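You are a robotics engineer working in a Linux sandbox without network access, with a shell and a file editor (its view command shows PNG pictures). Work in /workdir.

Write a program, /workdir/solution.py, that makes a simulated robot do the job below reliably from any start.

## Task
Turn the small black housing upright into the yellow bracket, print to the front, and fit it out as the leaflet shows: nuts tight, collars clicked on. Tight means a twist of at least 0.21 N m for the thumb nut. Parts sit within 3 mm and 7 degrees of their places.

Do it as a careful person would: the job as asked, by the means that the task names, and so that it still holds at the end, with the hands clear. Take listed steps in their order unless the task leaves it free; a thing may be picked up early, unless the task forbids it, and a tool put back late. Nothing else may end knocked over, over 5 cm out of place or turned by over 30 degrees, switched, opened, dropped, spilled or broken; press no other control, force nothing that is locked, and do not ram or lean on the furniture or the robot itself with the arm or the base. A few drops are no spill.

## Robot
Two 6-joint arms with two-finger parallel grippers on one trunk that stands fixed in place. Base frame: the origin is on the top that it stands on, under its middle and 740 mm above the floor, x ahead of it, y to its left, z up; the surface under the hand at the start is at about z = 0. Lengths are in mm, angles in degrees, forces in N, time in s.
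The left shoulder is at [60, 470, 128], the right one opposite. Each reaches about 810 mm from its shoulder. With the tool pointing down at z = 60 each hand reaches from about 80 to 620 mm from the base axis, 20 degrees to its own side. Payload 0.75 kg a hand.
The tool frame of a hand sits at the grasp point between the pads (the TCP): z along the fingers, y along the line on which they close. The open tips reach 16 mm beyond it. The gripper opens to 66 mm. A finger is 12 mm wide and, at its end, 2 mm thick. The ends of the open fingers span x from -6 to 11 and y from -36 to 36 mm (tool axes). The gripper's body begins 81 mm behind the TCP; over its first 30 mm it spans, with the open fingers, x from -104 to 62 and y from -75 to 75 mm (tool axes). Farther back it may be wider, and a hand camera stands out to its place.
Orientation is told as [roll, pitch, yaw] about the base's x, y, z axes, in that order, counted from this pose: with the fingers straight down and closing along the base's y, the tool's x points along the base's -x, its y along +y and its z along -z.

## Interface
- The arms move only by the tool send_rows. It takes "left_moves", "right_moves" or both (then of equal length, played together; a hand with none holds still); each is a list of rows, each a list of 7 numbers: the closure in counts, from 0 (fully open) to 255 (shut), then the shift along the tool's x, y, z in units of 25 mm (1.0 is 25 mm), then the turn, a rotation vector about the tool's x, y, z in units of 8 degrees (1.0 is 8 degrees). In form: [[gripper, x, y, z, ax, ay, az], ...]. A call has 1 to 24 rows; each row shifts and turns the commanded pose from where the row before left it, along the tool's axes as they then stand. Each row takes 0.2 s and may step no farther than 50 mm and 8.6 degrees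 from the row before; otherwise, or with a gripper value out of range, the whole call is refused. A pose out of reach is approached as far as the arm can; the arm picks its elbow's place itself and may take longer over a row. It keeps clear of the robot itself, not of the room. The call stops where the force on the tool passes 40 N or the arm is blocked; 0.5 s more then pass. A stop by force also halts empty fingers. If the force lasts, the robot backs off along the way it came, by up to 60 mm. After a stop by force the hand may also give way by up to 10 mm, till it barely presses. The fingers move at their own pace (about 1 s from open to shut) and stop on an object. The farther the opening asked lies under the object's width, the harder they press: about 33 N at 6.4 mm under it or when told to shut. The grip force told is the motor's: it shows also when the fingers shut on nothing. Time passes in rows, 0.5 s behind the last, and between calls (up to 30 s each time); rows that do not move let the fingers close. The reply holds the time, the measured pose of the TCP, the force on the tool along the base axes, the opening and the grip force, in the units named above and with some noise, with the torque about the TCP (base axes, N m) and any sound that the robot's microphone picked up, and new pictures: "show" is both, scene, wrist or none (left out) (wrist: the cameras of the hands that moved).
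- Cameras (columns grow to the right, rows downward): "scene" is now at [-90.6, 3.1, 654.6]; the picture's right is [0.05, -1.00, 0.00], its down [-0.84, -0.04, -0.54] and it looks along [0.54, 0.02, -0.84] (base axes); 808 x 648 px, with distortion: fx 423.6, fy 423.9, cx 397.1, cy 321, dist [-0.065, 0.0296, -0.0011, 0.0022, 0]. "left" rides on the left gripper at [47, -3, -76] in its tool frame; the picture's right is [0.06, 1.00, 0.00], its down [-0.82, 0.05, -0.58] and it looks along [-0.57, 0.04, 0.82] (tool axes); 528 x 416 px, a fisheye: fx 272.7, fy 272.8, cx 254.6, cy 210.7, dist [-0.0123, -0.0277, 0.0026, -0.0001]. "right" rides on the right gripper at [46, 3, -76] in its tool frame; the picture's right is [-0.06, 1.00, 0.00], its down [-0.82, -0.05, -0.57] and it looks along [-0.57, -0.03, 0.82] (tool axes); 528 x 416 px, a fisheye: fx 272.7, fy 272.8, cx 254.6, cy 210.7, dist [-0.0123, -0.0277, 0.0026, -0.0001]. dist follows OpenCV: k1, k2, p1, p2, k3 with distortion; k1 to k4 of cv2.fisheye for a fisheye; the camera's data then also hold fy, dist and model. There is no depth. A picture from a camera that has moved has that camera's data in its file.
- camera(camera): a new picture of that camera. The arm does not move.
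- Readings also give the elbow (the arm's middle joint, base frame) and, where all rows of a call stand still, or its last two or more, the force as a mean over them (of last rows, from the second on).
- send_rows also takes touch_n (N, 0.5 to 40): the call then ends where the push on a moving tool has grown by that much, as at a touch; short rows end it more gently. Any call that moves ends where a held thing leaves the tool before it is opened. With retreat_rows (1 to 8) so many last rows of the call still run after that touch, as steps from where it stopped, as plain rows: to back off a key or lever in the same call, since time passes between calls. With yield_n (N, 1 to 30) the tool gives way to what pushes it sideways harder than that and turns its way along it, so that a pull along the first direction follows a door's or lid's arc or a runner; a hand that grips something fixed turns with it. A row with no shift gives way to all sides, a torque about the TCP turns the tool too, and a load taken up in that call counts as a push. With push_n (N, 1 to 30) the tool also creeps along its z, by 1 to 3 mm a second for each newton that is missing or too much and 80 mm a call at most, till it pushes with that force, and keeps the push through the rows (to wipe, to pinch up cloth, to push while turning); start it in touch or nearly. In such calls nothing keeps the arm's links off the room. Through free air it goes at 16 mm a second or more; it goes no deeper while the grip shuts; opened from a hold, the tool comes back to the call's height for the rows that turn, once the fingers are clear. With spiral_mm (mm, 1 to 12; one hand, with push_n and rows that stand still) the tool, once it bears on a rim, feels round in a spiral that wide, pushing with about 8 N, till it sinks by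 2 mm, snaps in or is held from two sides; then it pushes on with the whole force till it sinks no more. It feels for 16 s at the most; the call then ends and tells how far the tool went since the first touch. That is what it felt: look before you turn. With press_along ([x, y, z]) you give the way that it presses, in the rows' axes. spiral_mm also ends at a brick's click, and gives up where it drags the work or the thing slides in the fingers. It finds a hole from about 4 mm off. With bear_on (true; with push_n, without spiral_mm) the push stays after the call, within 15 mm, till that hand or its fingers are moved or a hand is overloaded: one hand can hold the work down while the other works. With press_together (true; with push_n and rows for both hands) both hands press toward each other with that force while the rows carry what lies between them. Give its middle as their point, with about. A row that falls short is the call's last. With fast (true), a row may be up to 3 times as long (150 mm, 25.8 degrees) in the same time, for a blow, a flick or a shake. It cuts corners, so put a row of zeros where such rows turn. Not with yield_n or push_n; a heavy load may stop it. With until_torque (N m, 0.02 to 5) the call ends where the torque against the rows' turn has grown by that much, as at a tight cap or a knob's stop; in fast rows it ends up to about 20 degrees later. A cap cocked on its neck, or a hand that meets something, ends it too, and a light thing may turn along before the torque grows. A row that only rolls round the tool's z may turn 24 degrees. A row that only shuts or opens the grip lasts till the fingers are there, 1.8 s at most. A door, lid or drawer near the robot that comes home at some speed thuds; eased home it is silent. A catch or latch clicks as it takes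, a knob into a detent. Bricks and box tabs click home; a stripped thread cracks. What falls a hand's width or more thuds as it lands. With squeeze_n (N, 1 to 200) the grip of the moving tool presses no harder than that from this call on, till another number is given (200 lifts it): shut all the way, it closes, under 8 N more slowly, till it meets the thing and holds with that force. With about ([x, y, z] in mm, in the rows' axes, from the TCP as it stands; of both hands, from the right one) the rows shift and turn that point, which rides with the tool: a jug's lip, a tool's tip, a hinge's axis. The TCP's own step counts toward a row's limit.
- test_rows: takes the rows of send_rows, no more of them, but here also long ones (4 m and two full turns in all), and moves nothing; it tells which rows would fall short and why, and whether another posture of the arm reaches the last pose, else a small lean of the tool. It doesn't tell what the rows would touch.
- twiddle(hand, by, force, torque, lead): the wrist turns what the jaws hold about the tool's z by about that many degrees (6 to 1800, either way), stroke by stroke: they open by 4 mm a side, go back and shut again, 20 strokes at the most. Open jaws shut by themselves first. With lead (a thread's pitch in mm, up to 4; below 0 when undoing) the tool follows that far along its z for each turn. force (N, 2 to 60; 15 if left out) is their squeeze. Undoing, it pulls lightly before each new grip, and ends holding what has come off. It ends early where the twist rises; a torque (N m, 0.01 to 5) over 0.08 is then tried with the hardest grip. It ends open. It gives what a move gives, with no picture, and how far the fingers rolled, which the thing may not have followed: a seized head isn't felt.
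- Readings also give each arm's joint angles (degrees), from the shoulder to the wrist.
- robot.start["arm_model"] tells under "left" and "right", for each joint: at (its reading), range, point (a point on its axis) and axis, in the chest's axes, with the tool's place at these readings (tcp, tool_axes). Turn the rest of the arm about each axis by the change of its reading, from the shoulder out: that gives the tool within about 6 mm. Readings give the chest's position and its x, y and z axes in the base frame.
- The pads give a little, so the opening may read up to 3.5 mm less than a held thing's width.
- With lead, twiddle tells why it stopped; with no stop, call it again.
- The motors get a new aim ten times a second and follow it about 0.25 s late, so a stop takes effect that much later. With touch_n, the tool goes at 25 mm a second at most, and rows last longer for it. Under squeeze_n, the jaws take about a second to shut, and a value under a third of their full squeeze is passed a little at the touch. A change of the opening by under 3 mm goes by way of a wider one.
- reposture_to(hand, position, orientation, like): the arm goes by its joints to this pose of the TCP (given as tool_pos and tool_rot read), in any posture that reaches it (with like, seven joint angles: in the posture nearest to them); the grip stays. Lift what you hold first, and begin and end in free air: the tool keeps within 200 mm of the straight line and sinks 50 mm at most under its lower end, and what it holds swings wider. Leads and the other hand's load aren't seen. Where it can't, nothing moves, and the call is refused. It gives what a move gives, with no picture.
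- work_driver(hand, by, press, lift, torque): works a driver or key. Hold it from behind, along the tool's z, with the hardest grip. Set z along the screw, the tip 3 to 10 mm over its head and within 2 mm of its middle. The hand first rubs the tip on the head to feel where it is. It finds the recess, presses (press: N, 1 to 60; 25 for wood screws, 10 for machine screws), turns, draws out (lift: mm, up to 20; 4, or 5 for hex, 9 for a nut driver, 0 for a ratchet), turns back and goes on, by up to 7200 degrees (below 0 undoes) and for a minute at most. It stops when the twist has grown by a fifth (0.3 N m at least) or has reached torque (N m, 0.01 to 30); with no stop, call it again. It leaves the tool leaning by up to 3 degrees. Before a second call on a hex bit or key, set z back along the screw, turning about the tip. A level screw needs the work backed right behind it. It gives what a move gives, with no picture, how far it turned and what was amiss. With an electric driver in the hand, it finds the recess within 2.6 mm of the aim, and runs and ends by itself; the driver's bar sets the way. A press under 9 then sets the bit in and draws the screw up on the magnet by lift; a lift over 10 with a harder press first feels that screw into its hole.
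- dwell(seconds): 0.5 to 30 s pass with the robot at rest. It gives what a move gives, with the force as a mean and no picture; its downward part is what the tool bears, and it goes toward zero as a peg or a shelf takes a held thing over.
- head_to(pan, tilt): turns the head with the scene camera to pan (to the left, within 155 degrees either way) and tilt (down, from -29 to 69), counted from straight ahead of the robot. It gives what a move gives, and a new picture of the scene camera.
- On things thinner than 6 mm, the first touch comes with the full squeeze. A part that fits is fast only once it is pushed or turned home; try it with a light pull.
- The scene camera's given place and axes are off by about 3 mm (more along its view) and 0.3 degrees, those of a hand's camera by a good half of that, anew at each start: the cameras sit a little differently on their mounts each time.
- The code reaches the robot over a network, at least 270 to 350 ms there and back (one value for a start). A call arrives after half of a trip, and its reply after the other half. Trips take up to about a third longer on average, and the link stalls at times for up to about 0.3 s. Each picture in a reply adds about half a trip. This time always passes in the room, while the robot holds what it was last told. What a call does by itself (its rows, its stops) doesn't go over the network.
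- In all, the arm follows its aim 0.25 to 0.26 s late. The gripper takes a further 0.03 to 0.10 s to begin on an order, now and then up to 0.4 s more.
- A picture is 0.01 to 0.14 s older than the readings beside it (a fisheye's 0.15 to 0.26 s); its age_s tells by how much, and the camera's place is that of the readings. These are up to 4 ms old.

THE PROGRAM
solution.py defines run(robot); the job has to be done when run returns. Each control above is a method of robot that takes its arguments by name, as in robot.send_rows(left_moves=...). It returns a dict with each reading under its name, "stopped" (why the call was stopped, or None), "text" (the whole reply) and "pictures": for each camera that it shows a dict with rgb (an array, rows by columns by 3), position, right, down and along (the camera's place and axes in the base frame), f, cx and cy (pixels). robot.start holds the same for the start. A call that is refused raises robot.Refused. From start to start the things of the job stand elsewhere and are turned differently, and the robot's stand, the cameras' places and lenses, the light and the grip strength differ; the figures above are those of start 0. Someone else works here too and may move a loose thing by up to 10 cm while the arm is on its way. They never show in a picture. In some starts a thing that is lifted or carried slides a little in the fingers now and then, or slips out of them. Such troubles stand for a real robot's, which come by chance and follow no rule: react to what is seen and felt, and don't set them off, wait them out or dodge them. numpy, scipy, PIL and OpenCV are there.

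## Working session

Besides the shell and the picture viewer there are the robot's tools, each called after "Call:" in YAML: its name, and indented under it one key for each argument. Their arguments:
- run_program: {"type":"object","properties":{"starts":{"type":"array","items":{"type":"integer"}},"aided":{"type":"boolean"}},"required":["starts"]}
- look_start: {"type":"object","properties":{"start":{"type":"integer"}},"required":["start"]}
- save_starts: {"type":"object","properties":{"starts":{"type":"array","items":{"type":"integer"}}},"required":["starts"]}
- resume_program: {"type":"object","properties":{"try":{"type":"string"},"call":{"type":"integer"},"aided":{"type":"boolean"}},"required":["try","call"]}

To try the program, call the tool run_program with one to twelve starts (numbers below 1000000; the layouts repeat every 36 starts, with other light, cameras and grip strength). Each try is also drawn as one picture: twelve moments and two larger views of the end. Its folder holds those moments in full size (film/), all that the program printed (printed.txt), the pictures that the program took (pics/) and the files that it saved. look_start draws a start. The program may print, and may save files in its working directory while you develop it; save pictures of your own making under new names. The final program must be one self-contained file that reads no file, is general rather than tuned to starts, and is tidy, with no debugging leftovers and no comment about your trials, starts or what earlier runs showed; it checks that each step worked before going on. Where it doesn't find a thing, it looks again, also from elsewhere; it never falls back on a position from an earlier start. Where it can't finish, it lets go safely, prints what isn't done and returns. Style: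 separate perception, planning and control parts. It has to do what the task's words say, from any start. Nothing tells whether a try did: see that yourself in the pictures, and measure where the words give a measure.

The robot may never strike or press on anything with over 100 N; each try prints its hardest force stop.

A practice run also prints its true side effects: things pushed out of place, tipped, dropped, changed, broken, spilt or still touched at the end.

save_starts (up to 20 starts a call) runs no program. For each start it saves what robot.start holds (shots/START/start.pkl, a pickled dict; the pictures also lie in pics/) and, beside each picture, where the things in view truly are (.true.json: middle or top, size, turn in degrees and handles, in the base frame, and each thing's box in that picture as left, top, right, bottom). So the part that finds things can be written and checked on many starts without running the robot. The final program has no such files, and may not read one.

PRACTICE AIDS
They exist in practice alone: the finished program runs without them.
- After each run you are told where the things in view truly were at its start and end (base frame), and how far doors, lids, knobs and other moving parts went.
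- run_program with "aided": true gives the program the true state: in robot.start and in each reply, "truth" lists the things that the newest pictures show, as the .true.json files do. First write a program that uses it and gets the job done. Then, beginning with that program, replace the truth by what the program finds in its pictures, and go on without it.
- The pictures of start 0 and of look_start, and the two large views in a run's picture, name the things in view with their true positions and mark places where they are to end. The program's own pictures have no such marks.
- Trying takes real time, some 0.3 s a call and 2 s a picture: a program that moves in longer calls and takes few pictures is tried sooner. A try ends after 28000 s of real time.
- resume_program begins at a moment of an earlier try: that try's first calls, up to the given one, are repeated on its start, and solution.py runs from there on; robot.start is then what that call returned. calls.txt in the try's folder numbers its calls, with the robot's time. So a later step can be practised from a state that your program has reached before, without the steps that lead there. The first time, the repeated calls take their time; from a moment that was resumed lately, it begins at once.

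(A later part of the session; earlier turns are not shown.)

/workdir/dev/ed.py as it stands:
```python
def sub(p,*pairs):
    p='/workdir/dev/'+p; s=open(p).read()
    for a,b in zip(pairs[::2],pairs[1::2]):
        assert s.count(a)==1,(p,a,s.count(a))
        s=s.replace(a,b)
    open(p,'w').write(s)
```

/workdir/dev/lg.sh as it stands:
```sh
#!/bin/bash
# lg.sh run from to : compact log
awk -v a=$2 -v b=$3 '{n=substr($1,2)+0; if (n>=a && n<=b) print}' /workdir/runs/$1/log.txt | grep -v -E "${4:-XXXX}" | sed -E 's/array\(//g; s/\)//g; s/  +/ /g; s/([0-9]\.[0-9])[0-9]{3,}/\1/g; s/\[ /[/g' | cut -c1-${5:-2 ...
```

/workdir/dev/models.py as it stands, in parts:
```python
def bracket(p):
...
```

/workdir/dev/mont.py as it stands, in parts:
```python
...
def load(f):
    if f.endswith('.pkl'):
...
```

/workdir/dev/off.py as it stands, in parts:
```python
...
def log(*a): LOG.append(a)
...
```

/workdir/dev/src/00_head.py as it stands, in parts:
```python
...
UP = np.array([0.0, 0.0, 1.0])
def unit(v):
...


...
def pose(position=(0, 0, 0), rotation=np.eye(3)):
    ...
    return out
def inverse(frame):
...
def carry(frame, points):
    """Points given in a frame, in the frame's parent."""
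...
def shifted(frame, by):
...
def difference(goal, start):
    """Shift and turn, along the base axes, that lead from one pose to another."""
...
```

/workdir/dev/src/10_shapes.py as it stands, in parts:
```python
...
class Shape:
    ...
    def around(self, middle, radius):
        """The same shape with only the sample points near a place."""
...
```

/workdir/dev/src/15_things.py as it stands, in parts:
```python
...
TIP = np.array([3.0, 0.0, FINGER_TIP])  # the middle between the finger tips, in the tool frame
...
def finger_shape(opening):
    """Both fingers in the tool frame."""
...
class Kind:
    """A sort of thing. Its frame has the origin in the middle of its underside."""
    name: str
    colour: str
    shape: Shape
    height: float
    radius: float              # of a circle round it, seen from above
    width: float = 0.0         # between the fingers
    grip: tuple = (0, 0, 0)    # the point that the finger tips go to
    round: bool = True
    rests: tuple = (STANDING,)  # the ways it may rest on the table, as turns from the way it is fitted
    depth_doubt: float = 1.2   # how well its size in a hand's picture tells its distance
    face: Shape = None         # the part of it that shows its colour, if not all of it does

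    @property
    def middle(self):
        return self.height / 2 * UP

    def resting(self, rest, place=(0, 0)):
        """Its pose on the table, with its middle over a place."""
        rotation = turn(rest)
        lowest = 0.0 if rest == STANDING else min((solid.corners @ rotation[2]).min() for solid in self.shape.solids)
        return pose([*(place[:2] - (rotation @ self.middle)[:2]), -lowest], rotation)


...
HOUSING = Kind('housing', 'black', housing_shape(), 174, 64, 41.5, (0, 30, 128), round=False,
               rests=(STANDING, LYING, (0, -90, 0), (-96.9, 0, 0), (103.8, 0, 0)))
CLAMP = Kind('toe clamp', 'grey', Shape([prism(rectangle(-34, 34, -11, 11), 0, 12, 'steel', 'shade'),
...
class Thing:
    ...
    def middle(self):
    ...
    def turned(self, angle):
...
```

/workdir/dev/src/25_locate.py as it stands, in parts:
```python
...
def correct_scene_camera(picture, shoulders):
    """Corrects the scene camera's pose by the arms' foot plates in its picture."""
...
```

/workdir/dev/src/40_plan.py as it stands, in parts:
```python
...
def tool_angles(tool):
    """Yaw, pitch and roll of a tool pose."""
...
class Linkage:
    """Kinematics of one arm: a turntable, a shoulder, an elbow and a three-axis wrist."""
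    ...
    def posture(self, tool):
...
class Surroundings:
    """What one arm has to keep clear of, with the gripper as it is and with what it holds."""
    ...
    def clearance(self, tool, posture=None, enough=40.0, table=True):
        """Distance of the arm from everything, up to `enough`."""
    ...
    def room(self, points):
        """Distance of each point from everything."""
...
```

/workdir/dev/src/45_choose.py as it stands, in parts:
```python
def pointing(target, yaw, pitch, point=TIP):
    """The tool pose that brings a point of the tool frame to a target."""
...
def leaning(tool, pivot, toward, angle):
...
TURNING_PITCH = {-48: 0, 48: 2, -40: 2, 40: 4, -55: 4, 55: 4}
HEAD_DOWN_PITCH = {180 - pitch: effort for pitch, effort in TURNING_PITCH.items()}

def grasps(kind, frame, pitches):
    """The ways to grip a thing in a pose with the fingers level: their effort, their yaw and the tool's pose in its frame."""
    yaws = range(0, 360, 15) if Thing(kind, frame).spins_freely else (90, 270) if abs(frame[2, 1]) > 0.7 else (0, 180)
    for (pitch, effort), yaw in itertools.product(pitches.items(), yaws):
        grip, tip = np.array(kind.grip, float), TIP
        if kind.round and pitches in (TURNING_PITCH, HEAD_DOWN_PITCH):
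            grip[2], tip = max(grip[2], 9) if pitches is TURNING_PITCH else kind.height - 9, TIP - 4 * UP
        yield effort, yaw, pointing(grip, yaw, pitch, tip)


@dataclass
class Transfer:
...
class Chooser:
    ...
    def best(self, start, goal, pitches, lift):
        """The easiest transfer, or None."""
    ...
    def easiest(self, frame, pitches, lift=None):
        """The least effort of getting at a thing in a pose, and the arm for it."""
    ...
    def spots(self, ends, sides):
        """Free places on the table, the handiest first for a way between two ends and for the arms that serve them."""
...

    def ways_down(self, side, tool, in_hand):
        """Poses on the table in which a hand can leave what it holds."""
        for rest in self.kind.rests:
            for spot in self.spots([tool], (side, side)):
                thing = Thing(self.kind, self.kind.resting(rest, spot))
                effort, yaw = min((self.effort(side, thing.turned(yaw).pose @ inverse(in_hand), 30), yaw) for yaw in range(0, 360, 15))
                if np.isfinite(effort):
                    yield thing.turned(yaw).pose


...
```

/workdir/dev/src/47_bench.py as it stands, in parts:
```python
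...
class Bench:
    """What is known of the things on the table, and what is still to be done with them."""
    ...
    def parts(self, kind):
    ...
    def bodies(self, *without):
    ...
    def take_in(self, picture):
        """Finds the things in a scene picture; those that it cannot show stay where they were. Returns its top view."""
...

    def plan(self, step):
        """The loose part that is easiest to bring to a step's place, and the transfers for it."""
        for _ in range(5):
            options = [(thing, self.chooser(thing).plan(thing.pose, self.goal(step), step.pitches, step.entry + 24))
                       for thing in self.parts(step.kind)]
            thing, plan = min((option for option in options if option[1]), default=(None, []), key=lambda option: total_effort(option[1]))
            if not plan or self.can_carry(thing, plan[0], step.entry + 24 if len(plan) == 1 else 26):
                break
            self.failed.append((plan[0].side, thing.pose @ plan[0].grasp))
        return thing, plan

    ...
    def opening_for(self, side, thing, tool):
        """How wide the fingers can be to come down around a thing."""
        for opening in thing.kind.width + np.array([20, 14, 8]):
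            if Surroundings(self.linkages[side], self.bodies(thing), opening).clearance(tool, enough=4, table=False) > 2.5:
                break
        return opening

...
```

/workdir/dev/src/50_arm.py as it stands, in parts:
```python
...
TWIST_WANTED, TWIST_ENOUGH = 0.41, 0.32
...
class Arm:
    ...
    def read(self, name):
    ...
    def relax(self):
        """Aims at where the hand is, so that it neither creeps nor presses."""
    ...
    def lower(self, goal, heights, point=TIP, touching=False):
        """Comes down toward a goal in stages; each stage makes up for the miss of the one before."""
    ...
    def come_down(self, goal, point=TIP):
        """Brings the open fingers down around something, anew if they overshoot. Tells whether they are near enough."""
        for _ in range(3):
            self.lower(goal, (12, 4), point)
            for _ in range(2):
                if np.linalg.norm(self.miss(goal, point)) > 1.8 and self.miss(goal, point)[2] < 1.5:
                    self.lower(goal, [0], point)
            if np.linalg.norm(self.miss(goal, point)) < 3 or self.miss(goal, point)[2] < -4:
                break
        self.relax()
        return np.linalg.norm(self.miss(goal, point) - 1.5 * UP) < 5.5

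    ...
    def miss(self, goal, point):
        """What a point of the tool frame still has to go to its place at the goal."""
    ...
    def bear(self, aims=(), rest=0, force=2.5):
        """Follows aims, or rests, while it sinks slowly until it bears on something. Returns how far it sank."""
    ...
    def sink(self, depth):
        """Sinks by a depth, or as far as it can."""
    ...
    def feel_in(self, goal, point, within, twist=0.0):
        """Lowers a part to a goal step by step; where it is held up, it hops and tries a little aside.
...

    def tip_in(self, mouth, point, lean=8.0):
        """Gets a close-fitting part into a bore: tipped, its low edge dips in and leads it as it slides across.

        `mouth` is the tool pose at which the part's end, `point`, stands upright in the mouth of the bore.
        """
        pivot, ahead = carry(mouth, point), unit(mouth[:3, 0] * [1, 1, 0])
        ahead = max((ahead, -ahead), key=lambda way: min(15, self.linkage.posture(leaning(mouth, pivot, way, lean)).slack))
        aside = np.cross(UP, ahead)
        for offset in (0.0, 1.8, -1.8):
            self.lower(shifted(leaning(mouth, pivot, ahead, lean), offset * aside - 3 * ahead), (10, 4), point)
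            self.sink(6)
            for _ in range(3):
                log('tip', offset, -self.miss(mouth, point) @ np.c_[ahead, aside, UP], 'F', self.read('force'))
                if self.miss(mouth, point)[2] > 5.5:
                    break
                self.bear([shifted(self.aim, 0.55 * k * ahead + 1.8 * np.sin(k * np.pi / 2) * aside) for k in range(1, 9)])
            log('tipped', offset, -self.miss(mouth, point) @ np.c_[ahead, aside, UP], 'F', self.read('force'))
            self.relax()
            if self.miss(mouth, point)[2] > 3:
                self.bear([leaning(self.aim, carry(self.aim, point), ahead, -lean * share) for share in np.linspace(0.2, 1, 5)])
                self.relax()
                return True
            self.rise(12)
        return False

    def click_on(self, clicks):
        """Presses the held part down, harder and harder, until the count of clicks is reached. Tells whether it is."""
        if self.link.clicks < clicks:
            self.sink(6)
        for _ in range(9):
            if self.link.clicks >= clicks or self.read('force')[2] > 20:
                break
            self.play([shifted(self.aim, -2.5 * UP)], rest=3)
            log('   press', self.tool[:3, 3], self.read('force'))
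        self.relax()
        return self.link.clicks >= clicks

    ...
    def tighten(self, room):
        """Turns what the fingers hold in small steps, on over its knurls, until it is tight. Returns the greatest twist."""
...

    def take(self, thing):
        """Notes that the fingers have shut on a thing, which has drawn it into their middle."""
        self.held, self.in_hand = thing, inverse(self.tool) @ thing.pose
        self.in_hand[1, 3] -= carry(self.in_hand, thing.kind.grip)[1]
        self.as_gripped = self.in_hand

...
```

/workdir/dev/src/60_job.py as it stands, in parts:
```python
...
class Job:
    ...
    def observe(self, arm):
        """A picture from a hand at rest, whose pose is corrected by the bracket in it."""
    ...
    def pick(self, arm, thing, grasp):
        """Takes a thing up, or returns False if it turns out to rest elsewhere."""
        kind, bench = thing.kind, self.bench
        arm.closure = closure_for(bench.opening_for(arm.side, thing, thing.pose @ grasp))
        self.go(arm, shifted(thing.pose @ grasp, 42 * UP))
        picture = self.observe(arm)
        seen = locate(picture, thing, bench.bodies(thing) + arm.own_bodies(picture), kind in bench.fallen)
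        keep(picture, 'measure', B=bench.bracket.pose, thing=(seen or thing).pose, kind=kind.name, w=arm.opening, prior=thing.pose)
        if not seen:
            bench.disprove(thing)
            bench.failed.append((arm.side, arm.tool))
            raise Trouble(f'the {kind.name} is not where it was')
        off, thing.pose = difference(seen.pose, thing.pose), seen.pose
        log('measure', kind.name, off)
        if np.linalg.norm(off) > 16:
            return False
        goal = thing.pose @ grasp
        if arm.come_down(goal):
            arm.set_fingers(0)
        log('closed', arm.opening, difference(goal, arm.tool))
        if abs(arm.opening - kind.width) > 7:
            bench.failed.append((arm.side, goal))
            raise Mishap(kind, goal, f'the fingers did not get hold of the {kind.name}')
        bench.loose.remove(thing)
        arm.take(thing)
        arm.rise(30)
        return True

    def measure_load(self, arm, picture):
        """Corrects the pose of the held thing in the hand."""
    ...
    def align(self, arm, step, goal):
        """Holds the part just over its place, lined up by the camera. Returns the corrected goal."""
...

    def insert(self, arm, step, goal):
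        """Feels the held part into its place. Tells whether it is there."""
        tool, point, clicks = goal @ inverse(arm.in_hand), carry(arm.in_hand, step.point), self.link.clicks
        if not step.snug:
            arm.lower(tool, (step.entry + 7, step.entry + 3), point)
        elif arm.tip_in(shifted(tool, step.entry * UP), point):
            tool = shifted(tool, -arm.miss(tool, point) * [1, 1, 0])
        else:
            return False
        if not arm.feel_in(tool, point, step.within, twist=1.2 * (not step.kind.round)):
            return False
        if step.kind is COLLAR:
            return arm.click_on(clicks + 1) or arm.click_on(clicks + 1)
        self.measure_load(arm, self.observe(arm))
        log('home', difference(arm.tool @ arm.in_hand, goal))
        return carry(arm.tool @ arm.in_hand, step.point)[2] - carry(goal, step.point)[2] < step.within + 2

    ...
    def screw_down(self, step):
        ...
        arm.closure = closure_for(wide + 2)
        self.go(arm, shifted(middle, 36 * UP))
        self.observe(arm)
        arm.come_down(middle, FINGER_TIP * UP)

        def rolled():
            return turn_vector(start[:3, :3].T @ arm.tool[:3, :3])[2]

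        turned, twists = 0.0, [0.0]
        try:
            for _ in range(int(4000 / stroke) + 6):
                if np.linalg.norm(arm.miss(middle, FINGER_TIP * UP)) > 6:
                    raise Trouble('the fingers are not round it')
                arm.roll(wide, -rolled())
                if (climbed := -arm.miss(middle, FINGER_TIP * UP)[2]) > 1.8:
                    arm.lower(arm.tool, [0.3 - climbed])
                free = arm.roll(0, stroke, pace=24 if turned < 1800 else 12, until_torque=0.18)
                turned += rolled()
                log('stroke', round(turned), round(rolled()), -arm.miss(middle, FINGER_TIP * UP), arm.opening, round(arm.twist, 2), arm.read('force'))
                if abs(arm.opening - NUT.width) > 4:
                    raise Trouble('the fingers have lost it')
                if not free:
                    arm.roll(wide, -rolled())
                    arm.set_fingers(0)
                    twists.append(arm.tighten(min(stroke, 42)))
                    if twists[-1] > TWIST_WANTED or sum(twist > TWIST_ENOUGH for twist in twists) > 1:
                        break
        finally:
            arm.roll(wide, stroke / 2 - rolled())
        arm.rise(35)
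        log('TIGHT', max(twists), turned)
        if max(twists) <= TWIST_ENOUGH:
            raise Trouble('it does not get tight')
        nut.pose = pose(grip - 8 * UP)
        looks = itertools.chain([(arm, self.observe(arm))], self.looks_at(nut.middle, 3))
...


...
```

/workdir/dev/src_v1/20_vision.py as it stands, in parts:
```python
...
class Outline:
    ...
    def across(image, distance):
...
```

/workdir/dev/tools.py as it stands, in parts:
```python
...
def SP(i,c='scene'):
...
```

View /workdir/dev/v.jpg

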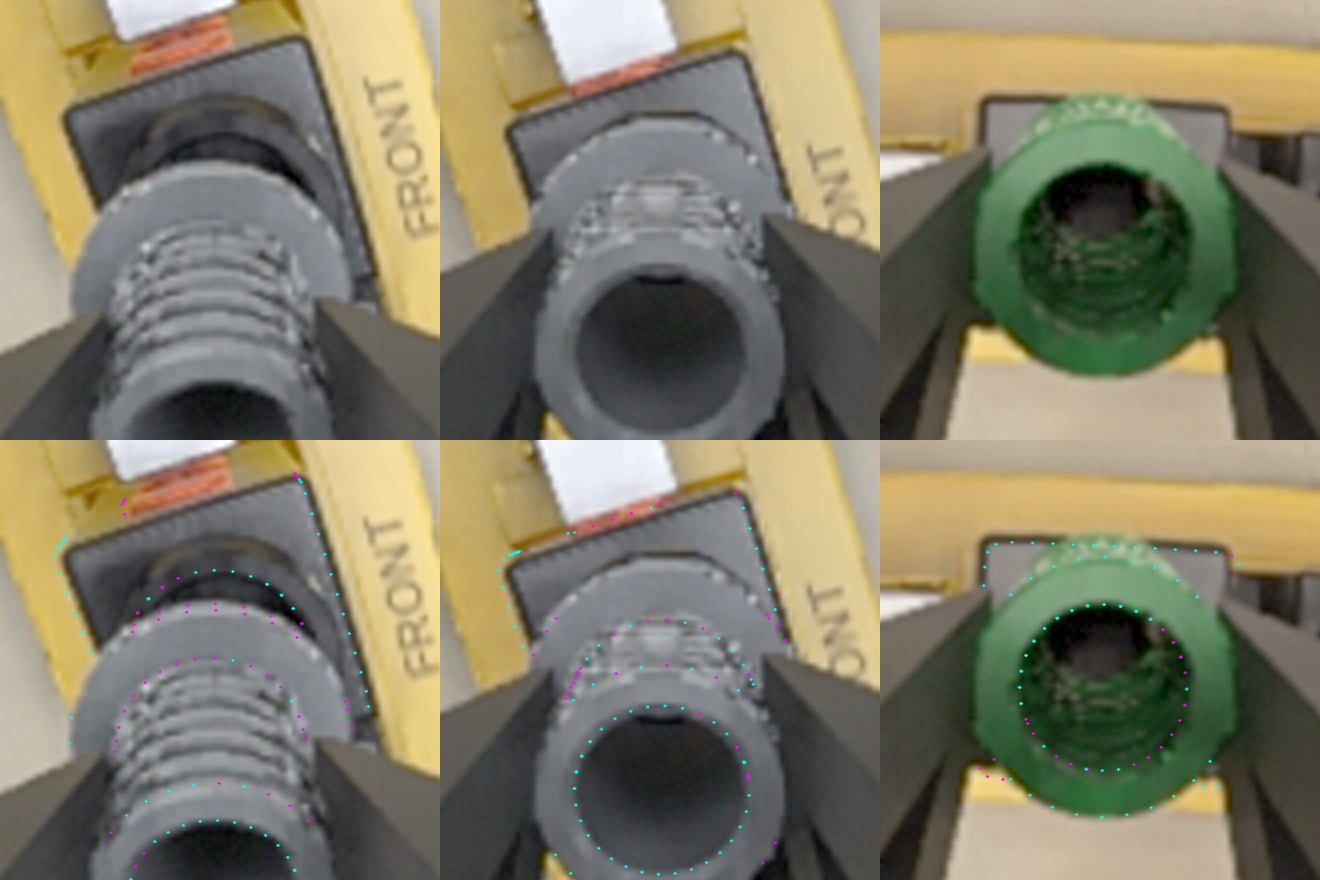

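```bash
cd /workdir/dev; cat > /tmp/e.py <<'EOF'
from ed import sub
sub('src/60_job.py',
"if twists[-1] > TWIST_WANTED or sum(twist > TWIST_ENOUGH for twist in twists) > 1:", "if twist > TWIST_ENOUGH:",
"twists.append(arm.tighten(min(stroke, 42)))", "twist = arm.tighten(min(stroke, 39))",
"turned, twists = 0.0, [0.0]", "turned, twist = 0.0, 0.0",
"log('TIGHT', max(twists), turned)", "log('TIGHT', twist, turned)",
"if max(twists) <= TWIST_ENOUGH:", "if twist <= TWIST_ENOUGH:",
"arm.take(thing)", "arm.take(thing, carry(grasp, TIP))",
'''    def insert(self, arm, step, goal):
        """Feels the held part into its place. Tells whether it is there."""
        tool, point, clicks = goal @ inverse(arm.in_hand), carry(arm.in_hand, step.point), self.link.clicks
        if not step.snug:
            arm.lower(tool, (step.entry + 7, step.entry + 3), point)
        elif arm.tip_in(shifted(tool, step.entry * UP), point):
            tool = shifted(tool, -arm.miss(tool, point) * [1, 1, 0])
        else:
            return False
        if not arm.feel_in(tool, point, step.within, twist=1.2 * (not step.kind.round)):
            return False
''', '''    def insert(self, arm, step, goal, offset):
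        """Feels the held part into its place. Tells whether it is there."""
        clicks = self.link.clicks
        if not step.snug:
            arm.lower(goal @ inverse(arm.in_hand), (step.entry + 7, step.entry + 3), carry(arm.in_hand, step.point))
        elif arm.tip_in(shifted(goal, step.entry * UP), offset):
            self.measure_load(arm, self.observe(arm))
            goal = shifted(goal, difference(arm.tool @ arm.in_hand, goal)[:3] * [1, 1, 0])
        else:
            return False
        if not arm.feel_in(goal @ inverse(arm.in_hand), carry(arm.in_hand, step.point), step.within, twist=1.2 * (not step.kind.round)):
            return False
''',
'''        for _ in range(3):
            seen = self.align(arm, step, goal)
            if self.insert(arm, step, seen):
''', '''        for offset in (0, -2, 2, 0) if step.snug else (0, 0, 0):
            seen = self.align(arm, step, goal)
            if self.insert(arm, step, seen, offset):
''')
s=open('src/50_arm.py').read()
a=s.index('    def tip_in('); b=s.index('    def click_on(')
s=s[:a]+'''    def tip_in(self, mouth, offset, lean=9.0):
        """Gets the held part into a close bore: tipped, its low edge dips in and leads it as it slides across.

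        `mouth` is the pose in which it stands upright in the mouth of the bore, `offset` how far aside of that it is to pass.
        Tells whether it has gone in.
        """
        tool, end, pivot = mouth @ inverse(self.in_hand), self.in_hand[:3, 3], mouth[:3, 3]
        ahead = unit(tool[:3, 0] * [1, 1, 0])
        ahead = max((ahead, -ahead), key=lambda way: min(15, self.linkage.posture(leaning(tool, pivot, way, lean)).slack))
        aside = np.cross(UP, ahead)
        self.lower(shifted(leaning(tool, pivot, ahead, lean), offset * aside - 5 * ahead), (10, 4), end)
        self.sink(6)
        for _ in range(7):
            log('tip', offset, -self.miss(tool, end) @ np.c_[ahead, aside, UP], 'F', self.read('force'))
            if self.miss(tool, end)[2] > 5 or self.miss(tool, end) @ ahead < -4:
                break
            self.bear([shifted(self.aim, 0.35 * k * ahead + 3 * np.sin(k * np.pi / 4) * aside) for k in range(1, 9)])
        log('tipped', offset, -self.miss(tool, end) @ np.c_[ahead, aside, UP], 'F', self.read('force'))
        inside = self.miss(tool, end)[2] > 2.8
        self.relax()
        if inside:
            self.bear([leaning(self.aim, carry(self.aim, end), ahead, -lean * share) for share in np.linspace(0.2, 1, 5)])
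        return inside

'''+s[b:]
open('src/50_arm.py','w').write(s)
sub('src/50_arm.py',
'''    def take(self, thing):
        """Notes that the fingers have shut on a thing, which has drawn it into their middle."""''',
'''    def take(self, thing, grip):
        """Notes that the fingers have shut on a point of a thing, which has drawn that into their middle."""''',
"carry(self.in_hand, thing.kind.grip)[1]", "carry(self.in_hand, grip)[1]")
sub('src/45_choose.py',
'''        yield effort, yaw, pointing(grip, yaw, pitch, tip)
''', '''        yield effort, yaw, pointing(grip, yaw, pitch, tip)
        if kind.other_grip and pitches is TURNING_PITCH:
            yield effort + 25, yaw, pointing(kind.other_grip, yaw, pitch, TIP - 5 * UP)
''')
sub('src/15_things.py',
'''    face: Shape = None ''', '''    other_grip: tuple = None   # a point by which it can be stood up where the usual one is out of reach
    face: Shape = None ''',
'''(-96.9, 0, 0), (103.8, 0, 0)))''', '''(-96.9, 0, 0), (103.8, 0, 0)), other_grip=(0, -30, 97))''')
sub('src/47_bench.py', "Surroundings(self.linkages[side], self.bodies(thing), opening)", "Surroundings(self.linkages[side], self.bodies(), opening)")
EOF
PYTHONPATH=. python3 /tmp/e.py; ./b.sh /dev/null; cat off.py pre.py
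```

```text
# offline: the whole job with a kinematic fake robot and perception stubs
import os,sys,json; os.makedirs(f'/tmp/off{os.getpid()}',exist_ok=True); os.chdir(f'/tmp/off{os.getpid()}')
exec(compile(open('/workdir/solution.py').read(),'/workdir/solution.py','exec'))
exec(open('/workdir/dev/tools.py').read())
LOG=[]
def log(*a): LOG.append(a)
def keep(*a,**k): pass
def checkpoint(*a): pass
class Fake:
    Refused=KeyError
    def __init__(s,start):
        s.start=start; s.r={k:v for k,v in start.items() if k!='pictures'}; s.w=dict(left=0,right=0); s.rows=0; s.calls=0
        s.P={h:toolpose(s.r,h) for h in('left','right')}
    def send_rows(s,**k):
        s.calls+=1
        for h in s.P:
            for r in k.get(h+'_moves',[]):
                assert 0<=r[0]<=255 and np.linalg.norm(r[1:4])<=2 and (np.linalg.norm(r[4:])<=8.6/8 or not any(r[1:6]) and abs(r[6])<=3),r
                s.P[h]=s.P[h]@pose(np.array(r[1:4])*25,turn(np.array(r[4:])*8)); s.r[h+'_width']=max(s.w[h],66*(1-r[0]/255)); s.rows+=1
            s.r[h+'_tool_pos']=list(s.P[h][:3,3]); s.r[h+'_tool_rot']=list(tool_angles(s.P[h])[::-1])
        return dict(s.r,text='',stopped='torque' if 'until_torque' in k else None,pictures={})
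    def camera(s,camera): return dict(text='',stopped=None,pictures=s.start['pictures'])
def joint_play(p): return np.full(6,1e-4)
class Pic: tool=pose()
Job.observe=lambda s,arm:Pic; Job.measure_load=lambda *a:None; Job.on_seat=lambda s,a,p,st,g:g; Job.survey=lambda s:s.park()
Arm.tighten=lambda s,r:0.4; Arm.look=lambda s:Pic; Arm.calibrate_mount=lambda s,p:None
Arm.localise=lambda *a:Fit(pose(),1.,100,0,0,0)
def locate(p,thing,*a):
    for h in F.w: F.w[h]=thing.kind.width
    return thing
def find_in_place(p,thing,*a):
    for h in F.w: F.w[h]=NUT.width if thing.kind is NUT else 0
    return thing
def shows_in_bore(*a): return True
Arm.sink=lambda s,d:s.rise(-6)
def insert(s,arm,step,goal): arm.follow(leg(arm.tool,goal@inverse(arm.in_hand))); return True
Job.insert=insert
def dry(st,jitter=0,seed=0):
    global F; LOG.clear(); rng=np.random.default_rng(seed)
    F=Fake(pickle.load(open(f'/workdir/shots/{st}/start.pkl','rb'))); job=Job(F); b=job.bench; t0=time.time()
    p=SP(st); correct_scene_camera(p,[l.shoulder for l in b.linkages.values()]); b.take_in(p)
    first=sorted(t.kind.name for t in b.loose)
    b.loose=[t for t in map(truth_thing,p.truth) if t]
    if st%36==26 and sum(t.kind is CLAMP for t in b.loose)<2: b.loose.append(Thing(CLAMP,pose([-91,-22,0],turn([0,0,40]))))
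    tasks=list(job.tasks())[1:]; job.park()
    while tasks and job.insist(*tasks[0],tries=3): tasks.pop(0)
    job.withdraw()
    pl=[a for a in LOG if a[0]=='PLAN']
    print(st,'OK' if not tasks else 'FAILED '+tasks[0][0],len(b.loose),'rows',F.rows,'cpu',round(time.time()-t0),'relays',[a[1][-6:] for a in pl if len(a[3])>1][1:],'hard',[(a[1][-10:],t[3]) for a in pl for t in a[3][:1] if t[3]>27],
          'clear',[a[1] for a in LOG if a[0]=='CLEAR'],'strokes',[(a[1][0],a[2]) for a in LOG if a[0]=='strokes'],flush=True)
if __name__=='__main__':
    for st in sys.argv[1:]: dry(int(st))
import glob as _g
for _f in sorted(_g.glob('/workdir/dev/src/*.py')): exec(compile(open(_f).read(),_f,'exec'))
exec(open('/workdir/dev/tools.py').read())
```

```bash
cd /workdir/dev; sed -i 's/def insert(s,arm,step,goal):/def insert(s,arm,step,goal,offset):/' off.py; cat > t47.py <<'EOF'
exec(open('pre.py').read())
def log(*a): pass
import time
def bench_of(st):
    s=pickle.load(open(f'/workdir/shots/{st}/start.pkl','rb'))
    b=Bench({h:Linkage(s['arm_model'][h],np.array(s['chest position'])) for h in('left','right')})
    p=SP(st); correct_scene_camera(p,[l.shoulder for l in b.linkages.values()]); b.take_in(p)
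    b.loose=[t for t in map(truth_thing,p.truth) if t]
    return b
if __name__=='__main__':
    b=bench_of(26); h=b.parts(HOUSING)[0]
    for pitch in (-48,48,-40,55):
        g=pointing(HOUSING.other_grip,0,pitch,TIP-5*UP)
        print(pitch,[round(Surroundings(b.linkages['left'],[(HOUSING.shape,pose([300,200,0]))],41.5+e).clearance(pose([300,200,0])@g,table=False),1) for e in(8,14,20)],
          [round(Surroundings(b.linkages['left'],[(HOUSING.shape,pose([300,200,0]))],41.5+e).clearance(pose([300,200,0])@pointing(HOUSING.grip,0,pitch),table=False),1) for e in(8,14,20)])
    for to in ((46,290),(0,290),(-20,260),(100,295),(150,320)):
        h.pose=shifted(h.pose,np.r_[to-h.middle[:2],0]); t0=time.time()
        th,pl=b.plan(b.steps[0]); print(to,[(t.side,carry(t.grasp,TIP),tool_angles(t.grasp),t.goal[:3,3],round(t.effort)) for t in pl],round(time.time()-t0), pl and b.opening_for(pl[0].side,h,h.pose@pl[0].grasp))
EOF
python3 t47.py
```

```text
-48 [np.float64(-4.5), np.float64(-4.7), np.float64(-7.7)] [np.float64(4.4), np.float64(7.4), np.float64(10.4)]
48 [np.float64(-1.7), np.float64(-4.7), np.float64(-7.7)] [np.float64(4.4), np.float64(7.4), np.float64(10.4)]
-40 [np.float64(-9.3), np.float64(-10.7), np.float64(-10.7)] [np.float64(4.4), np.float64(7.4), np.float64(10.4)]
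55 [np.float64(-1.7), np.float64(-4.7), np.float64(-4.7)] [np.float64(4.4), np.float64(7.4), np.float64(10.4)]
(46, 290) [('left', array([  3.72, -30.  ,  93.65]), array([  0., -48.,   0.]), array([230., 260.,   0.]), 39), ('left', array([  0.,  30., 128.]), array([  0., -10.,   0.]), array([154.29,   0.36,  12.  ]), 8)] 1 49.5
(0, 290) [('left', array([  3.72, -30.  ,  93.65]), array([  0., -48.,   0.]), array([230., 260.,   0.]), 42), ('left', array([  0.,  30., 128.]), array([  0., -10.,   0.]), array([154.29,   0.36,  12.  ]), 8)] 1 49.5
(-20, 260) [('left', array([  3.72, -30.  ,  93.65]), array([  0., -48.,   0.]), array([230., 260.,   0.]), 41), ('left', array([  0.,  30., 128.]), array([  0., -10.,   0.]), array([154.29,   0.36,  12.  ]), 8)] 1 49.5
(100, 295) [('left', array([  0.,  30., 128.]), array([  0., -48.,   0.]), array([230., 260.,   0.]), 16), ('left', array([  0.,  30., 128.]), array([  0., -10.,   0.]), array([154.29,   0.36,  12.  ]), 8)] 1 61.5
(150, 320) [('left', array([  0.,  30., 128.]), array([  0., -48.,   0.]), array([230., 260.,   0.]), 9), ('left', array([  0.,  30., 128.]), array([  0., -10.,   0.]), array([154.29,   0.36,  12.  ]), 8)] 1 61.5
```

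```bash
cd /workdir/dev; cat > t48.py <<'EOF'
exec(open('t47.py').read().split("if __name__")[0])
b=bench_of(26)
H=pose([300,200,0]); S=Surroundings(b.linkages['left'],[(HOUSING.shape,H)],49.5)
F=finger_shape(49.5)
# dense points on the fingers
pts=[]
for s in F.solids[::2]:
    c=s.corners; lo,hi=c[:4],c[4:]
    for t in np.linspace(0,1,62): pts+=list(lo+t*(hi-lo))
pts=np.array(pts)
for pitch in (-55,-48,48,55):
    for z in (92,95):
        print(pitch,z,[float(round(S.room(carry(H@pointing((0,-30,z),0,pitch,TIP+d*UP),pts)).min(),1)) for d in (-4,-2,0,2,4,6)])
EOF
python3 t48.py
```

```text
-55 92 [-2.7, -1.7, -0.8, 0.1, 1.1, 2.0]
-55 95 [-2.7, -1.7, -0.8, 0.1, 1.1, 2.0]
-48 92 [-4.6, -4.0, -3.2, -2.4, -1.5, -0.5]
-48 95 [-4.6, -4.0, -3.2, -2.4, -1.5, -0.5]
48 92 [-2.7, -1.8, -1.0, -0.2, 0.6, 1.4]
48 95 [-2.7, -1.8, -1.0, -0.2, 0.6, 1.4]
55 92 [-0.9, 0.0, 0.8, 1.7, 2.5, 3.3]
55 95 [-0.9, 0.0, 0.8, 1.7, 2.5, 3.3]
```

```bash
cd /workdir/dev; cat > /tmp/e.py <<'EOF'
from ed import sub
sub('src/45_choose.py',
'''        if kind.other_grip and pitches is TURNING_PITCH:
            yield effort + 25, yaw, pointing(kind.other_grip, yaw, pitch, TIP - 5 * UP)
''', '',
'''        yield effort, yaw, pointing(grip, yaw, pitch, tip)
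''', '''        if pitches is LYING_PITCH:
            grip, tip = kind.lying_grip or kind.middle, TIP - 4 * UP
        yield effort, yaw, pointing(grip, yaw, pitch, tip)
''',
'''HEAD_DOWN_PITCH = {''', '''LYING_PITCH = {90: 0, -90: 0, 78: 2, -78: 2}
HEAD_DOWN_PITCH = {''',
'''    def ways_down(''', '''    def plan_shifting(self, start, goal, pitches, lift):
        """The transfers for a thing that cannot be stood up where it lies: the first moves it as it lies."""
        thing, (effort, side) = Thing(self.kind, start), self.easiest(start, LYING_PITCH)
        for spot in self.spots((start, goal), (side, side)) if np.isfinite(effort) else ():
            for yaw in (0, 45, -45, 90, -90, 180):
                stop = shifted(thing.turned(yaw).pose, (spot - thing.middle) * [1, 1, 0])
                if self.around[side, 8].room(carry(stop, self.kind.shape.points)).min() > 15:
                    if (first := self.best(start, stop, LYING_PITCH, 30)) and (rest := self.plan(stop, goal, pitches, lift)):
                        return [first, *rest]
        return []

    def ways_down(''')
sub('src/15_things.py',
'''    other_grip: tuple = None   # a point by which it can be stood up where the usual one is out of reach
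''', '''    lying_grip: tuple = None   # the point by which it is moved as it lies, if not its middle
''', "other_grip=(0, -30, 97)", "lying_grip=(0, -30, 98)")
sub('src/47_bench.py',
'''            options = [(thing, self.chooser(thing).plan(thing.pose, self.goal(step), step.pitches, step.entry + 24))
                       for thing in self.parts(step.kind)]
''', '''            options = [(thing, self.transfers(thing, step)) for thing in self.parts(step.kind)]
''',
'''    def plan(self, step):''', '''    def transfers(self, thing, step):
        chooser, job = self.chooser(thing), (thing.pose, self.goal(step), step.pitches, step.entry + 24)
        return chooser.plan(*job) or chooser.plan_shifting(*job)

    def plan(self, step):''')
EOF
PYTHONPATH=. python3 /tmp/e.py; ./b.sh /dev/null; cat > t48.py <<'EOF'
exec(open('t47.py').read().split("if __name__")[0])
b=bench_of(26);h=b.parts(HOUSING)[0]
for to in ((46,290),(0,290),(-20,260),(100,295)):
    h.pose=shifted(h.pose,np.r_[to-h.middle[:2],0]); t0=time.time()
    th,pl=b.plan(b.steps[0]); print(to,[(t.side,carry(t.grasp,TIP).round(),tool_angles((h.pose if t is pl[0] else np.eye(4))@t.grasp).round(),t.goal[:3,3].round(),round(t.effort)) for t in pl],round(time.time()-t0), pl and b.opening_for(pl[0].side,h,h.pose@pl[0].grasp),
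     Surroundings(b.linkages['left'],[h.body],49.5).clearance(h.pose@pl[0].grasp,table=False))
EOF
python3 t48.py 2>&1 | sed 's/array//g'
```

```text
(46, 290) [('left', ([  4., -30.,  98.]), ([16.,  0.,  0.]), ([146., 236.,  19.]), 11), ('left', ([  0.,  30., 128.]), ([  0., -48.,   0.]), ([230., 260.,   0.]), 9), ('left', ([  0.,  30., 128.]), ([  0., -10.,   0.]), ([154.,   0.,  12.]), 8)] 1 55.5 4.350000000000032
(0, 290) [('left', ([  4., -30.,  98.]), ([-164.,   -0.,    0.]), ([146., 236.,  19.]), 11), ('left', ([  0.,  30., 128.]), ([  0., -48.,   0.]), ([230., 260.,   0.]), 9), ('left', ([  0.,  30., 128.]), ([  0., -10.,   0.]), ([154.,   0.,  12.]), 8)] 1 49.5 2.060000000000017
(-20, 260) [('left', ([  4., -30.,  98.]), ([-164.,   -0.,    0.]), ([146., 236.,  19.]), 8), ('left', ([  0.,  30., 128.]), ([  0., -48.,   0.]), ([230., 260.,   0.]), 9), ('left', ([  0.,  30., 128.]), ([  0., -10.,   0.]), ([154.,   0.,  12.]), 8)] 1 49.5 2.060000000000017
(100, 295) [('left', ([  0.,  30., 128.]), ([16., 42.,  0.]), ([230., 260.,   0.]), 16), ('left', ([  0.,  30., 128.]), ([  0., -10.,   0.]), ([154.,   0.,  12.]), 8)] 1 61.5 4.35000000000006
```

```bash
cd /workdir/dev; cat > t49.py <<'EOF'
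exec(open('t47.py').read().split("if __name__")[0])
rng=np.random.default_rng(1)
for rep in range(2):
  for st in range(36):
    b=bench_of(st); loose=list(b.loose)
    for th in loose:
        if rng.random()<.5 and th.kind is not HOUSING: continue
        b.loose=list(loose); b.fitted={}
        old=th.pose
        for _ in range(50):
            a=rng.uniform(0,6.283); r=rng.uniform(40,100); th.pose=shifted(old,[r*np.cos(a),r*np.sin(a),0])
            if Surroundings(None,b.bodies(th),0).room(carry(th.pose,th.kind.shape.points)).min()>4 and th.middle[0]>-130: break
        step=[s for s in b.steps if s.kind is th.kind][rng.integers(sum(s.kind is th.kind for s in b.steps))]
        for s in b.steps[:b.steps.index(step)]:
            o=next((t for t in b.loose if t.kind is s.kind and t is not th),None)
            if o: b.loose.remove(o)
            b.fitted[s.name]=Thing(s.kind,shifted(b.goal(s),-s.sinks*UP))
        t0=time.time(); others=[t for t in b.loose if t.kind is th.kind and t is not th]
        for o in others: b.loose.remove(o)
        _,pl=b.plan(step)
        print(st,step.name,'OK' if pl else 'NONE',th.middle[:2].round(),(inverse(b.bracket.pose)@np.r_[th.middle,1])[:2].round(),[round(t.effort) for t in pl],round(time.time()-t0),flush=True)
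        th.pose=old
EOF
nohup python3 t49.py > /tmp/mc.txt 2>&1 &
```

```text
(no output)
```

Call:
run_program:
  starts: [134,78,79,80,81]

```text
start 134: the program ran to its end; ended at 761 s after 227 calls; force stops 7, the hardest at 109 N; side effects: none; picture: runs/028_start134/film.png
truly, at the start (base frame, mm): small black housing middle [109.0, 273.0, 19.0], turned -74.0 degrees; green spring middle [257.0, -78.0, 23.0], turned 164.0 degrees; white slider middle [299.0, 66.0, 7.0], turned -87.0 degrees; toe clamp middle [-84.0, -270.0, 6.0], turned -50.0 degrees; grey hose spout middle [273.0, -28.0, 25.0], turned -34.0 degrees; grey hose spout middle [250.0, -320.0, 25.0], turned 9.0 degrees; thumb nut middle [169.0, -207.0, 8.0], turned -95.0 degrees; orange collar middle [228.0, -215.0, 10.0], turned 70.0 degrees; thumb nut middle [119.0, -352.0, 8.0], turned -56.0 degrees; orange collar middle [342.0, -318.0, 10.0], turned 101.0 degrees; leaflet middle [467.0, 4.0, 133.0], turned -88.0 degrees
truly, at the end (base frame, mm): small black housing middle [155.0, 0.0, 99.0], turned -90.0 degrees; green spring middle [257.0, -78.0, 23.0], turned 164.0 degrees; white slider middle [299.0, 66.0, 7.0], turned -87.0 degrees; toe clamp middle [154.0, -87.0, 66.0], turned -90.0 degrees; grey hose spout middle [273.0, -28.0, 25.0], turned -34.0 degrees; grey hose spout middle [250.0, -320.0, 25.0], turned 9.0 degrees; thumb nut middle [169.0, -207.0, 8.0], turned -95.0 degrees; orange collar middle [228.0, -215.0, 10.0], turned 70.0 degrees; thumb nut middle [119.0, -352.0, 8.0], turned -56.0 degrees; orange collar middle [342.0, -318.0, 10.0], turned 101.0 degrees
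Could not fit the housing: the housing is not where it was.
Could not fit the left toe clamp: the arm was stopped on its way.
Could not fit the left toe clamp: the arm was stopped on its way.
Could not fit the left toe clamp: the arm was stopped on its way.
Could not fit the left toe clamp: the arm was stopped on its way.
Could not fit the left toe clamp: the arm was stopped on its way.
Could not fit the left toe clamp: the arm was stopped on its way.
Could not fit the left toe clamp: the arm was stopped on its way.
Not done: fit the left toe clamp, fit the right thumb nut, tighten the right thumb nut, fit the left thumb nut, tighten the left thumb nut, fit the spring, fit the slider, fit the short spout, fit the tall spout, fit the short collar, fit the tall collar.

start 78: the program ran to its end; ended at 1368 s after 685 calls; force stops 0; side effects: none; picture: runs/028_start78/film.png
truly, at the start (base frame, mm): small black housing middle [194.0, 302.0, 19.0], turned -91.0 degrees; green spring middle [305.0, 157.0, 23.0], turned 144.0 degrees; white slider middle [25.0, 230.0, 7.0], turned 133.0 degrees; toe clamp middle [241.0, -395.0, 6.0], turned 16.0 degrees; grey hose spout middle [245.0, 168.0, 25.0], turned 110.0 degrees; toe clamp middle [292.0, -85.0, 6.0], turned 109.0 degrees; grey hose spout middle [303.0, 22.0, 25.0], turned 78.0 degrees; thumb nut middle [214.0, -170.0, 8.0], turned -81.0 degrees; orange collar middle [176.0, -241.0, 10.0], turned -105.0 degrees; thumb nut middle [30.0, -309.0, 8.0], turned 61.0 degrees; orange collar middle [141.0, -329.0, 10.0], turned -99.0 degrees; leaflet middle [468.0, 92.0, 133.0], turned -85.0 degrees
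truly, at the end (base frame, mm): small black housing middle [155.0, 50.0, 99.0], turned -90.0 degrees; toe clamp middle [155.0, 136.0, 66.0], turned 89.0 degrees; grey hose spout middle [156.0, 20.0, 142.0], turned 95.0 degrees; toe clamp middle [156.0, -37.0, 66.0], turned -90.0 degrees; grey hose spout middle [155.0, 79.0, 197.0], turned 64.0 degrees; thumb nut middle [155.0, -55.0, 80.0], turned -96.0 degrees; orange collar middle [155.0, 20.0, 129.0], turned -119.0 degrees; thumb nut middle [155.0, 155.0, 80.0], turned -34.0 degrees; orange collar middle [155.0, 80.0, 184.0], turned 127.0 degrees; leaflet middle [468.0, 92.0, 133.0], turned -85.0 degrees
Could not fit the left toe clamp: the fingers did not get hold of the toe clamp.
The cable guide is assembled.

start 79: the program ran to its end; ended at 1694 s after 761 calls; force stops 0; side effects: none; picture: runs/028_start79/film.png
truly, at the start (base frame, mm): small black housing middle [174.0, 265.0, 19.0], turned -110.0 degrees; green spring middle [282.0, 427.0, 23.0], turned -100.0 degrees; white slider middle [350.0, -77.0, 7.0], turned 149.0 degrees; toe clamp middle [373.0, -175.0, 6.0], turned -158.0 degrees; grey hose spout middle [386.0, -383.0, 25.0], turned -102.0 degrees; toe clamp middle [507.0, -311.0, 6.0], turned -71.0 degrees; grey hose spout middle [99.0, -88.0, 25.0], turned 168.0 degrees; thumb nut middle [58.0, -255.0, 8.0], turned -175.0 degrees; orange collar middle [386.0, -276.0, 10.0], turned -113.0 degrees; thumb nut middle [236.0, -296.0, 8.0], turned -60.0 degrees; orange collar middle [472.0, -230.0, 10.0], turned -66.0 degrees; leaflet middle [575.0, 50.0, 133.0], turned -94.0 degrees
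truly, at the end (base frame, mm): small black housing middle [255.0, 0.0, 99.0], turned -90.0 degrees; toe clamp middle [255.0, -88.0, 66.0], turned -90.0 degrees; grey hose spout middle [255.0, -30.0, 142.0], turned -44.0 degrees; toe clamp middle [255.0, 87.0, 66.0], turned 90.0 degrees; grey hose spout middle [255.0, 31.0, 197.0], turned -162.0 degrees; thumb nut middle [255.0, 105.0, 80.0], turned 56.0 degrees; orange collar middle [255.0, -30.0, 129.0], turned -84.0 degrees; thumb nut middle [255.0, -105.0, 80.0], turned 22.0 degrees; orange collar middle [255.0, 30.0, 184.0], turned -156.0 degrees
Could not fit the housing: the housing has slipped out of the fingers.
Could not fit the right thumb nut: the thumb nut has slipped out of the fingers.
Could not fit the right thumb nut: the thumb nut has slipped out of the fingers.
Could not fit the right thumb nut: the thumb nut has slipped out of the fingers.
Could not fit the left thumb nut: no thumb nut can be reached.
Could not fit the slider: the slider is not where it was.
The cable guide is assembled.

start 80: the program ran to its end; ended at 1276 s after 651 calls; force stops 0; side effects: none; picture: runs/028_start80/film.png
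truly, at the start (base frame, mm): small black housing middle [371.0, 296.0, 19.0], turned -98.0 degrees; green spring middle [369.0, 113.0, 23.0], turned 37.0 degrees; white slider middle [198.0, 355.0, 7.0], turned -4.0 degrees; toe clamp middle [500.0, -292.0, 6.0], turned 169.0 degrees; grey hose spout middle [420.0, 146.0, 25.0], turned -3.0 degrees; toe clamp middle [440.0, 38.0, 6.0], turned 171.0 degrees; grey hose spout middle [171.0, -352.0, 25.0], turned 89.0 degrees; thumb nut middle [339.0, -176.0, 8.0], turned -74.0 degrees; orange collar middle [433.0, -184.0, 10.0], turned -75.0 degrees; thumb nut middle [230.0, -201.0, 8.0], turned -7.0 degrees; orange collar middle [358.0, -342.0, 10.0], turned -93.0 degrees; leaflet middle [605.0, 12.0, 133.0], turned -94.0 degrees
truly, at the end (base frame, mm): small black housing middle [305.0, 51.0, 99.0], turned -90.0 degrees; green spring middle [305.0, 82.0, 135.0], turned 108.0 degrees; white slider middle [306.0, 81.0, 164.0], turned -22.0 degrees; toe clamp middle [306.0, -36.0, 66.0], turned -90.0 degrees; grey hose spout middle [306.0, 21.0, 142.0], turned -34.0 degrees; toe clamp middle [304.0, 138.0, 66.0], turned 90.0 degrees; grey hose spout middle [306.0, 81.0, 197.0], turned -45.0 degrees; thumb nut middle [305.0, -55.0, 80.0], turned -93.0 degrees; orange collar middle [305.0, 21.0, 129.0], turned -45.0 degrees; thumb nut middle [305.0, 155.0, 80.0], turned -102.0 degrees; orange collar middle [305.0, 81.0, 184.0], turned 102.0 degrees
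The cable guide is assembled.

start 81: the program ran to its end; ended at 1275 s after 637 calls; force stops 0; side effects: none; picture: runs/028_start81/film.png
truly, at the start (base frame, mm): small black housing middle [357.0, 231.0, 19.0], turned -103.0 degrees; green spring middle [229.0, 384.0, 23.0], turned 152.0 degrees; white slider middle [33.0, 279.0, 7.0], turned 28.0 degrees; toe clamp middle [359.0, -62.0, 6.0], turned -83.0 degrees; grey hose spout middle [423.0, -43.0, 25.0], turned 126.0 degrees; toe clamp middle [96.0, -93.0, 6.0], turned 64.0 degrees; grey hose spout middle [170.0, -340.0, 25.0], turned 95.0 degrees; thumb nut middle [74.0, -331.0, 8.0], turned -130.0 degrees; orange collar middle [247.0, -311.0, 10.0], turned -87.0 degrees; thumb nut middle [260.0, -240.0, 8.0], turned 42.0 degrees; orange collar middle [413.0, -234.0, 10.0], turned -113.0 degrees; leaflet middle [594.0, -130.0, 133.0], turned -88.0 degrees
truly, at the end (base frame, mm): small black housing middle [255.0, 0.0, 99.0], turned -90.0 degrees; green spring middle [256.0, 30.0, 135.0], turned -132.0 degrees; white slider middle [255.0, 30.0, 164.0], turned 84.0 degrees; toe clamp middle [255.0, 87.0, 66.0], turned 89.0 degrees; grey hose spout middle [255.0, 30.0, 197.0], turned 157.0 degrees; toe clamp middle [256.0, -86.0, 66.0], turned -90.0 degrees; grey hose spout middle [255.0, -30.0, 142.0], turned 7.0 degrees; thumb nut middle [255.0, 105.0, 80.0], turned 75.0 degrees; orange collar middle [255.0, 30.0, 184.0], turned 77.0 degrees; thumb nut middle [255.0, -105.0, 80.0], turned 22.0 degrees; orange collar middle [255.0, -30.0, 129.0], turned -89.0 degrees
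Could not tighten the right thumb nut: the fingers are not round it.
The cable guide is assembled.
```

```bash
cd /workdir/dev; ./lg.sh 028_start134 175 230 'lower|patch|SURVEY' 330 | head -30; cat /tmp/mc.txt | awk '{n++} /NONE/{k++; print} END{print n,k}' | cut -c1-100
```

```text
[176] localise 0.94 165 [0.1 -0.1 0. -0. 0.2 -0. ]
[176] load 0.88 [-0.6 -0.1 -0.5] [-0. 0.1 0. ]
[179] feel 0 [0.8 0.9 25.3] F [0.1, 2.5, 1.3]
[180] feel 0 [0.5 0.9 18.4] F [1.7, 2.3, 0.9]
[181] feel 0 [0.5 1. 10.7] F [2.2, 2.8, 1.2]
[182] feel 0 [0.1 0.9 1.9] F [2.4, 2.0, 1.6]
[183] feel 0 [0.5 0.9 -0.2] F [-0.1, -0.5, 16.1]
[186] localise 0.96 129 [0. 0.5 -0.1 -0.3 0.1 0. ]
[186] load 0.71 [-0.2 0. -0.5] [0. 2.2 0.2]
[186] home [0.3 0.2 -0.4 -1.9 0.1 -0.4]
[191] localise 0.95 178 [0.2 0.4 -0.1 -0.2 0. -0. ]
[191] in place 0.82 127 [-0.8 -0.2 0.2 -0.4 -0. -0.6]
[191] confirm right toe clamp True
[191] TASK fit the left toe clamp t 470.9 cpu 118
[193] PLAN left toe clamp [644.8 -288.6 1.2] [('right', [180., -32., 0.], [290., 160., 0.], 90, ('left', [0., 12., 0.], [153.9, 86.4, 60.6], 18]
[194] ! stopped in row 14 (right hand: the force on the tool passed its limit at 59 N (the readings are from after the stop; the commanded pose is now the m
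[194] TROUBLE fit the left toe clamp the arm was stopped on its way
[198] PLAN left toe clamp [644.8 -288.6 1.2] [('right', [180., -42., 0.], [290., 160., 0.], 164, ('left', [0., 12., 0.], [153.9, 86.4, 60.6], 17]
[199] ! stopped in row 15 (right hand: the force on the tool passed its limit at 56 N (the readings are from after the stop; the commanded pose is now the m
[199] TROUBLE fit the left toe clamp the arm was stopped on its way
[203] PLAN left toe clamp [644.8 -288.6 1.2] [('right', [0., 32., 0.], [290., 160., 0.], 252, ('left', [0., 12., 0.], [153.9, 86.4, 60.6], 18]
[204] ! stopped in row 13 (right hand: the force on the tool passed its limit at 109 N (the readings are from after the stop; the commanded pose is now the 
[204] TROUBLE fit the left toe clamp the arm was stopped on its way
[208] PLAN left toe clamp [644.8 -288.6 1.2] [('right', [0., 32., 0.], [290., 160., 0.], 337, ('left', [0., 12., 0.], [153.9, 86.4, 60.6], 18]
[209] ! stopped in row 13 (right hand: the force on the tool passed its limit at 61 N (the readings are from after the stop; the commanded pose is now the m
[209] TROUBLE fit the left toe clamp the arm was stopped on its way
[213] PLAN left toe clamp [644.8 -288.6 1.2] [('right', [0., 32., 0.], [290., 160., 0.], 422, ('left', [0., 12., 0.], [153.9, 86.4, 60.6], 18]
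[214] ! stopped in row 13 (right hand: the force on the tool passed its limit at 58 N (the readings are from after the stop; the commanded pose is now the m
[214] TROUBLE fit the left toe clamp the arm was stopped on its way
[218] PLAN left toe clamp [644.8 -288.6 1.2] [('right', [0., 32., 0.], [290., 160., 0.], 508, ('left', [0., 12., 0.], [153.9, 86.4, 60.6], 18]
8 left toe clamp NONE [ 551. -227.] [ 247. -278.] [] 0
427 1
```

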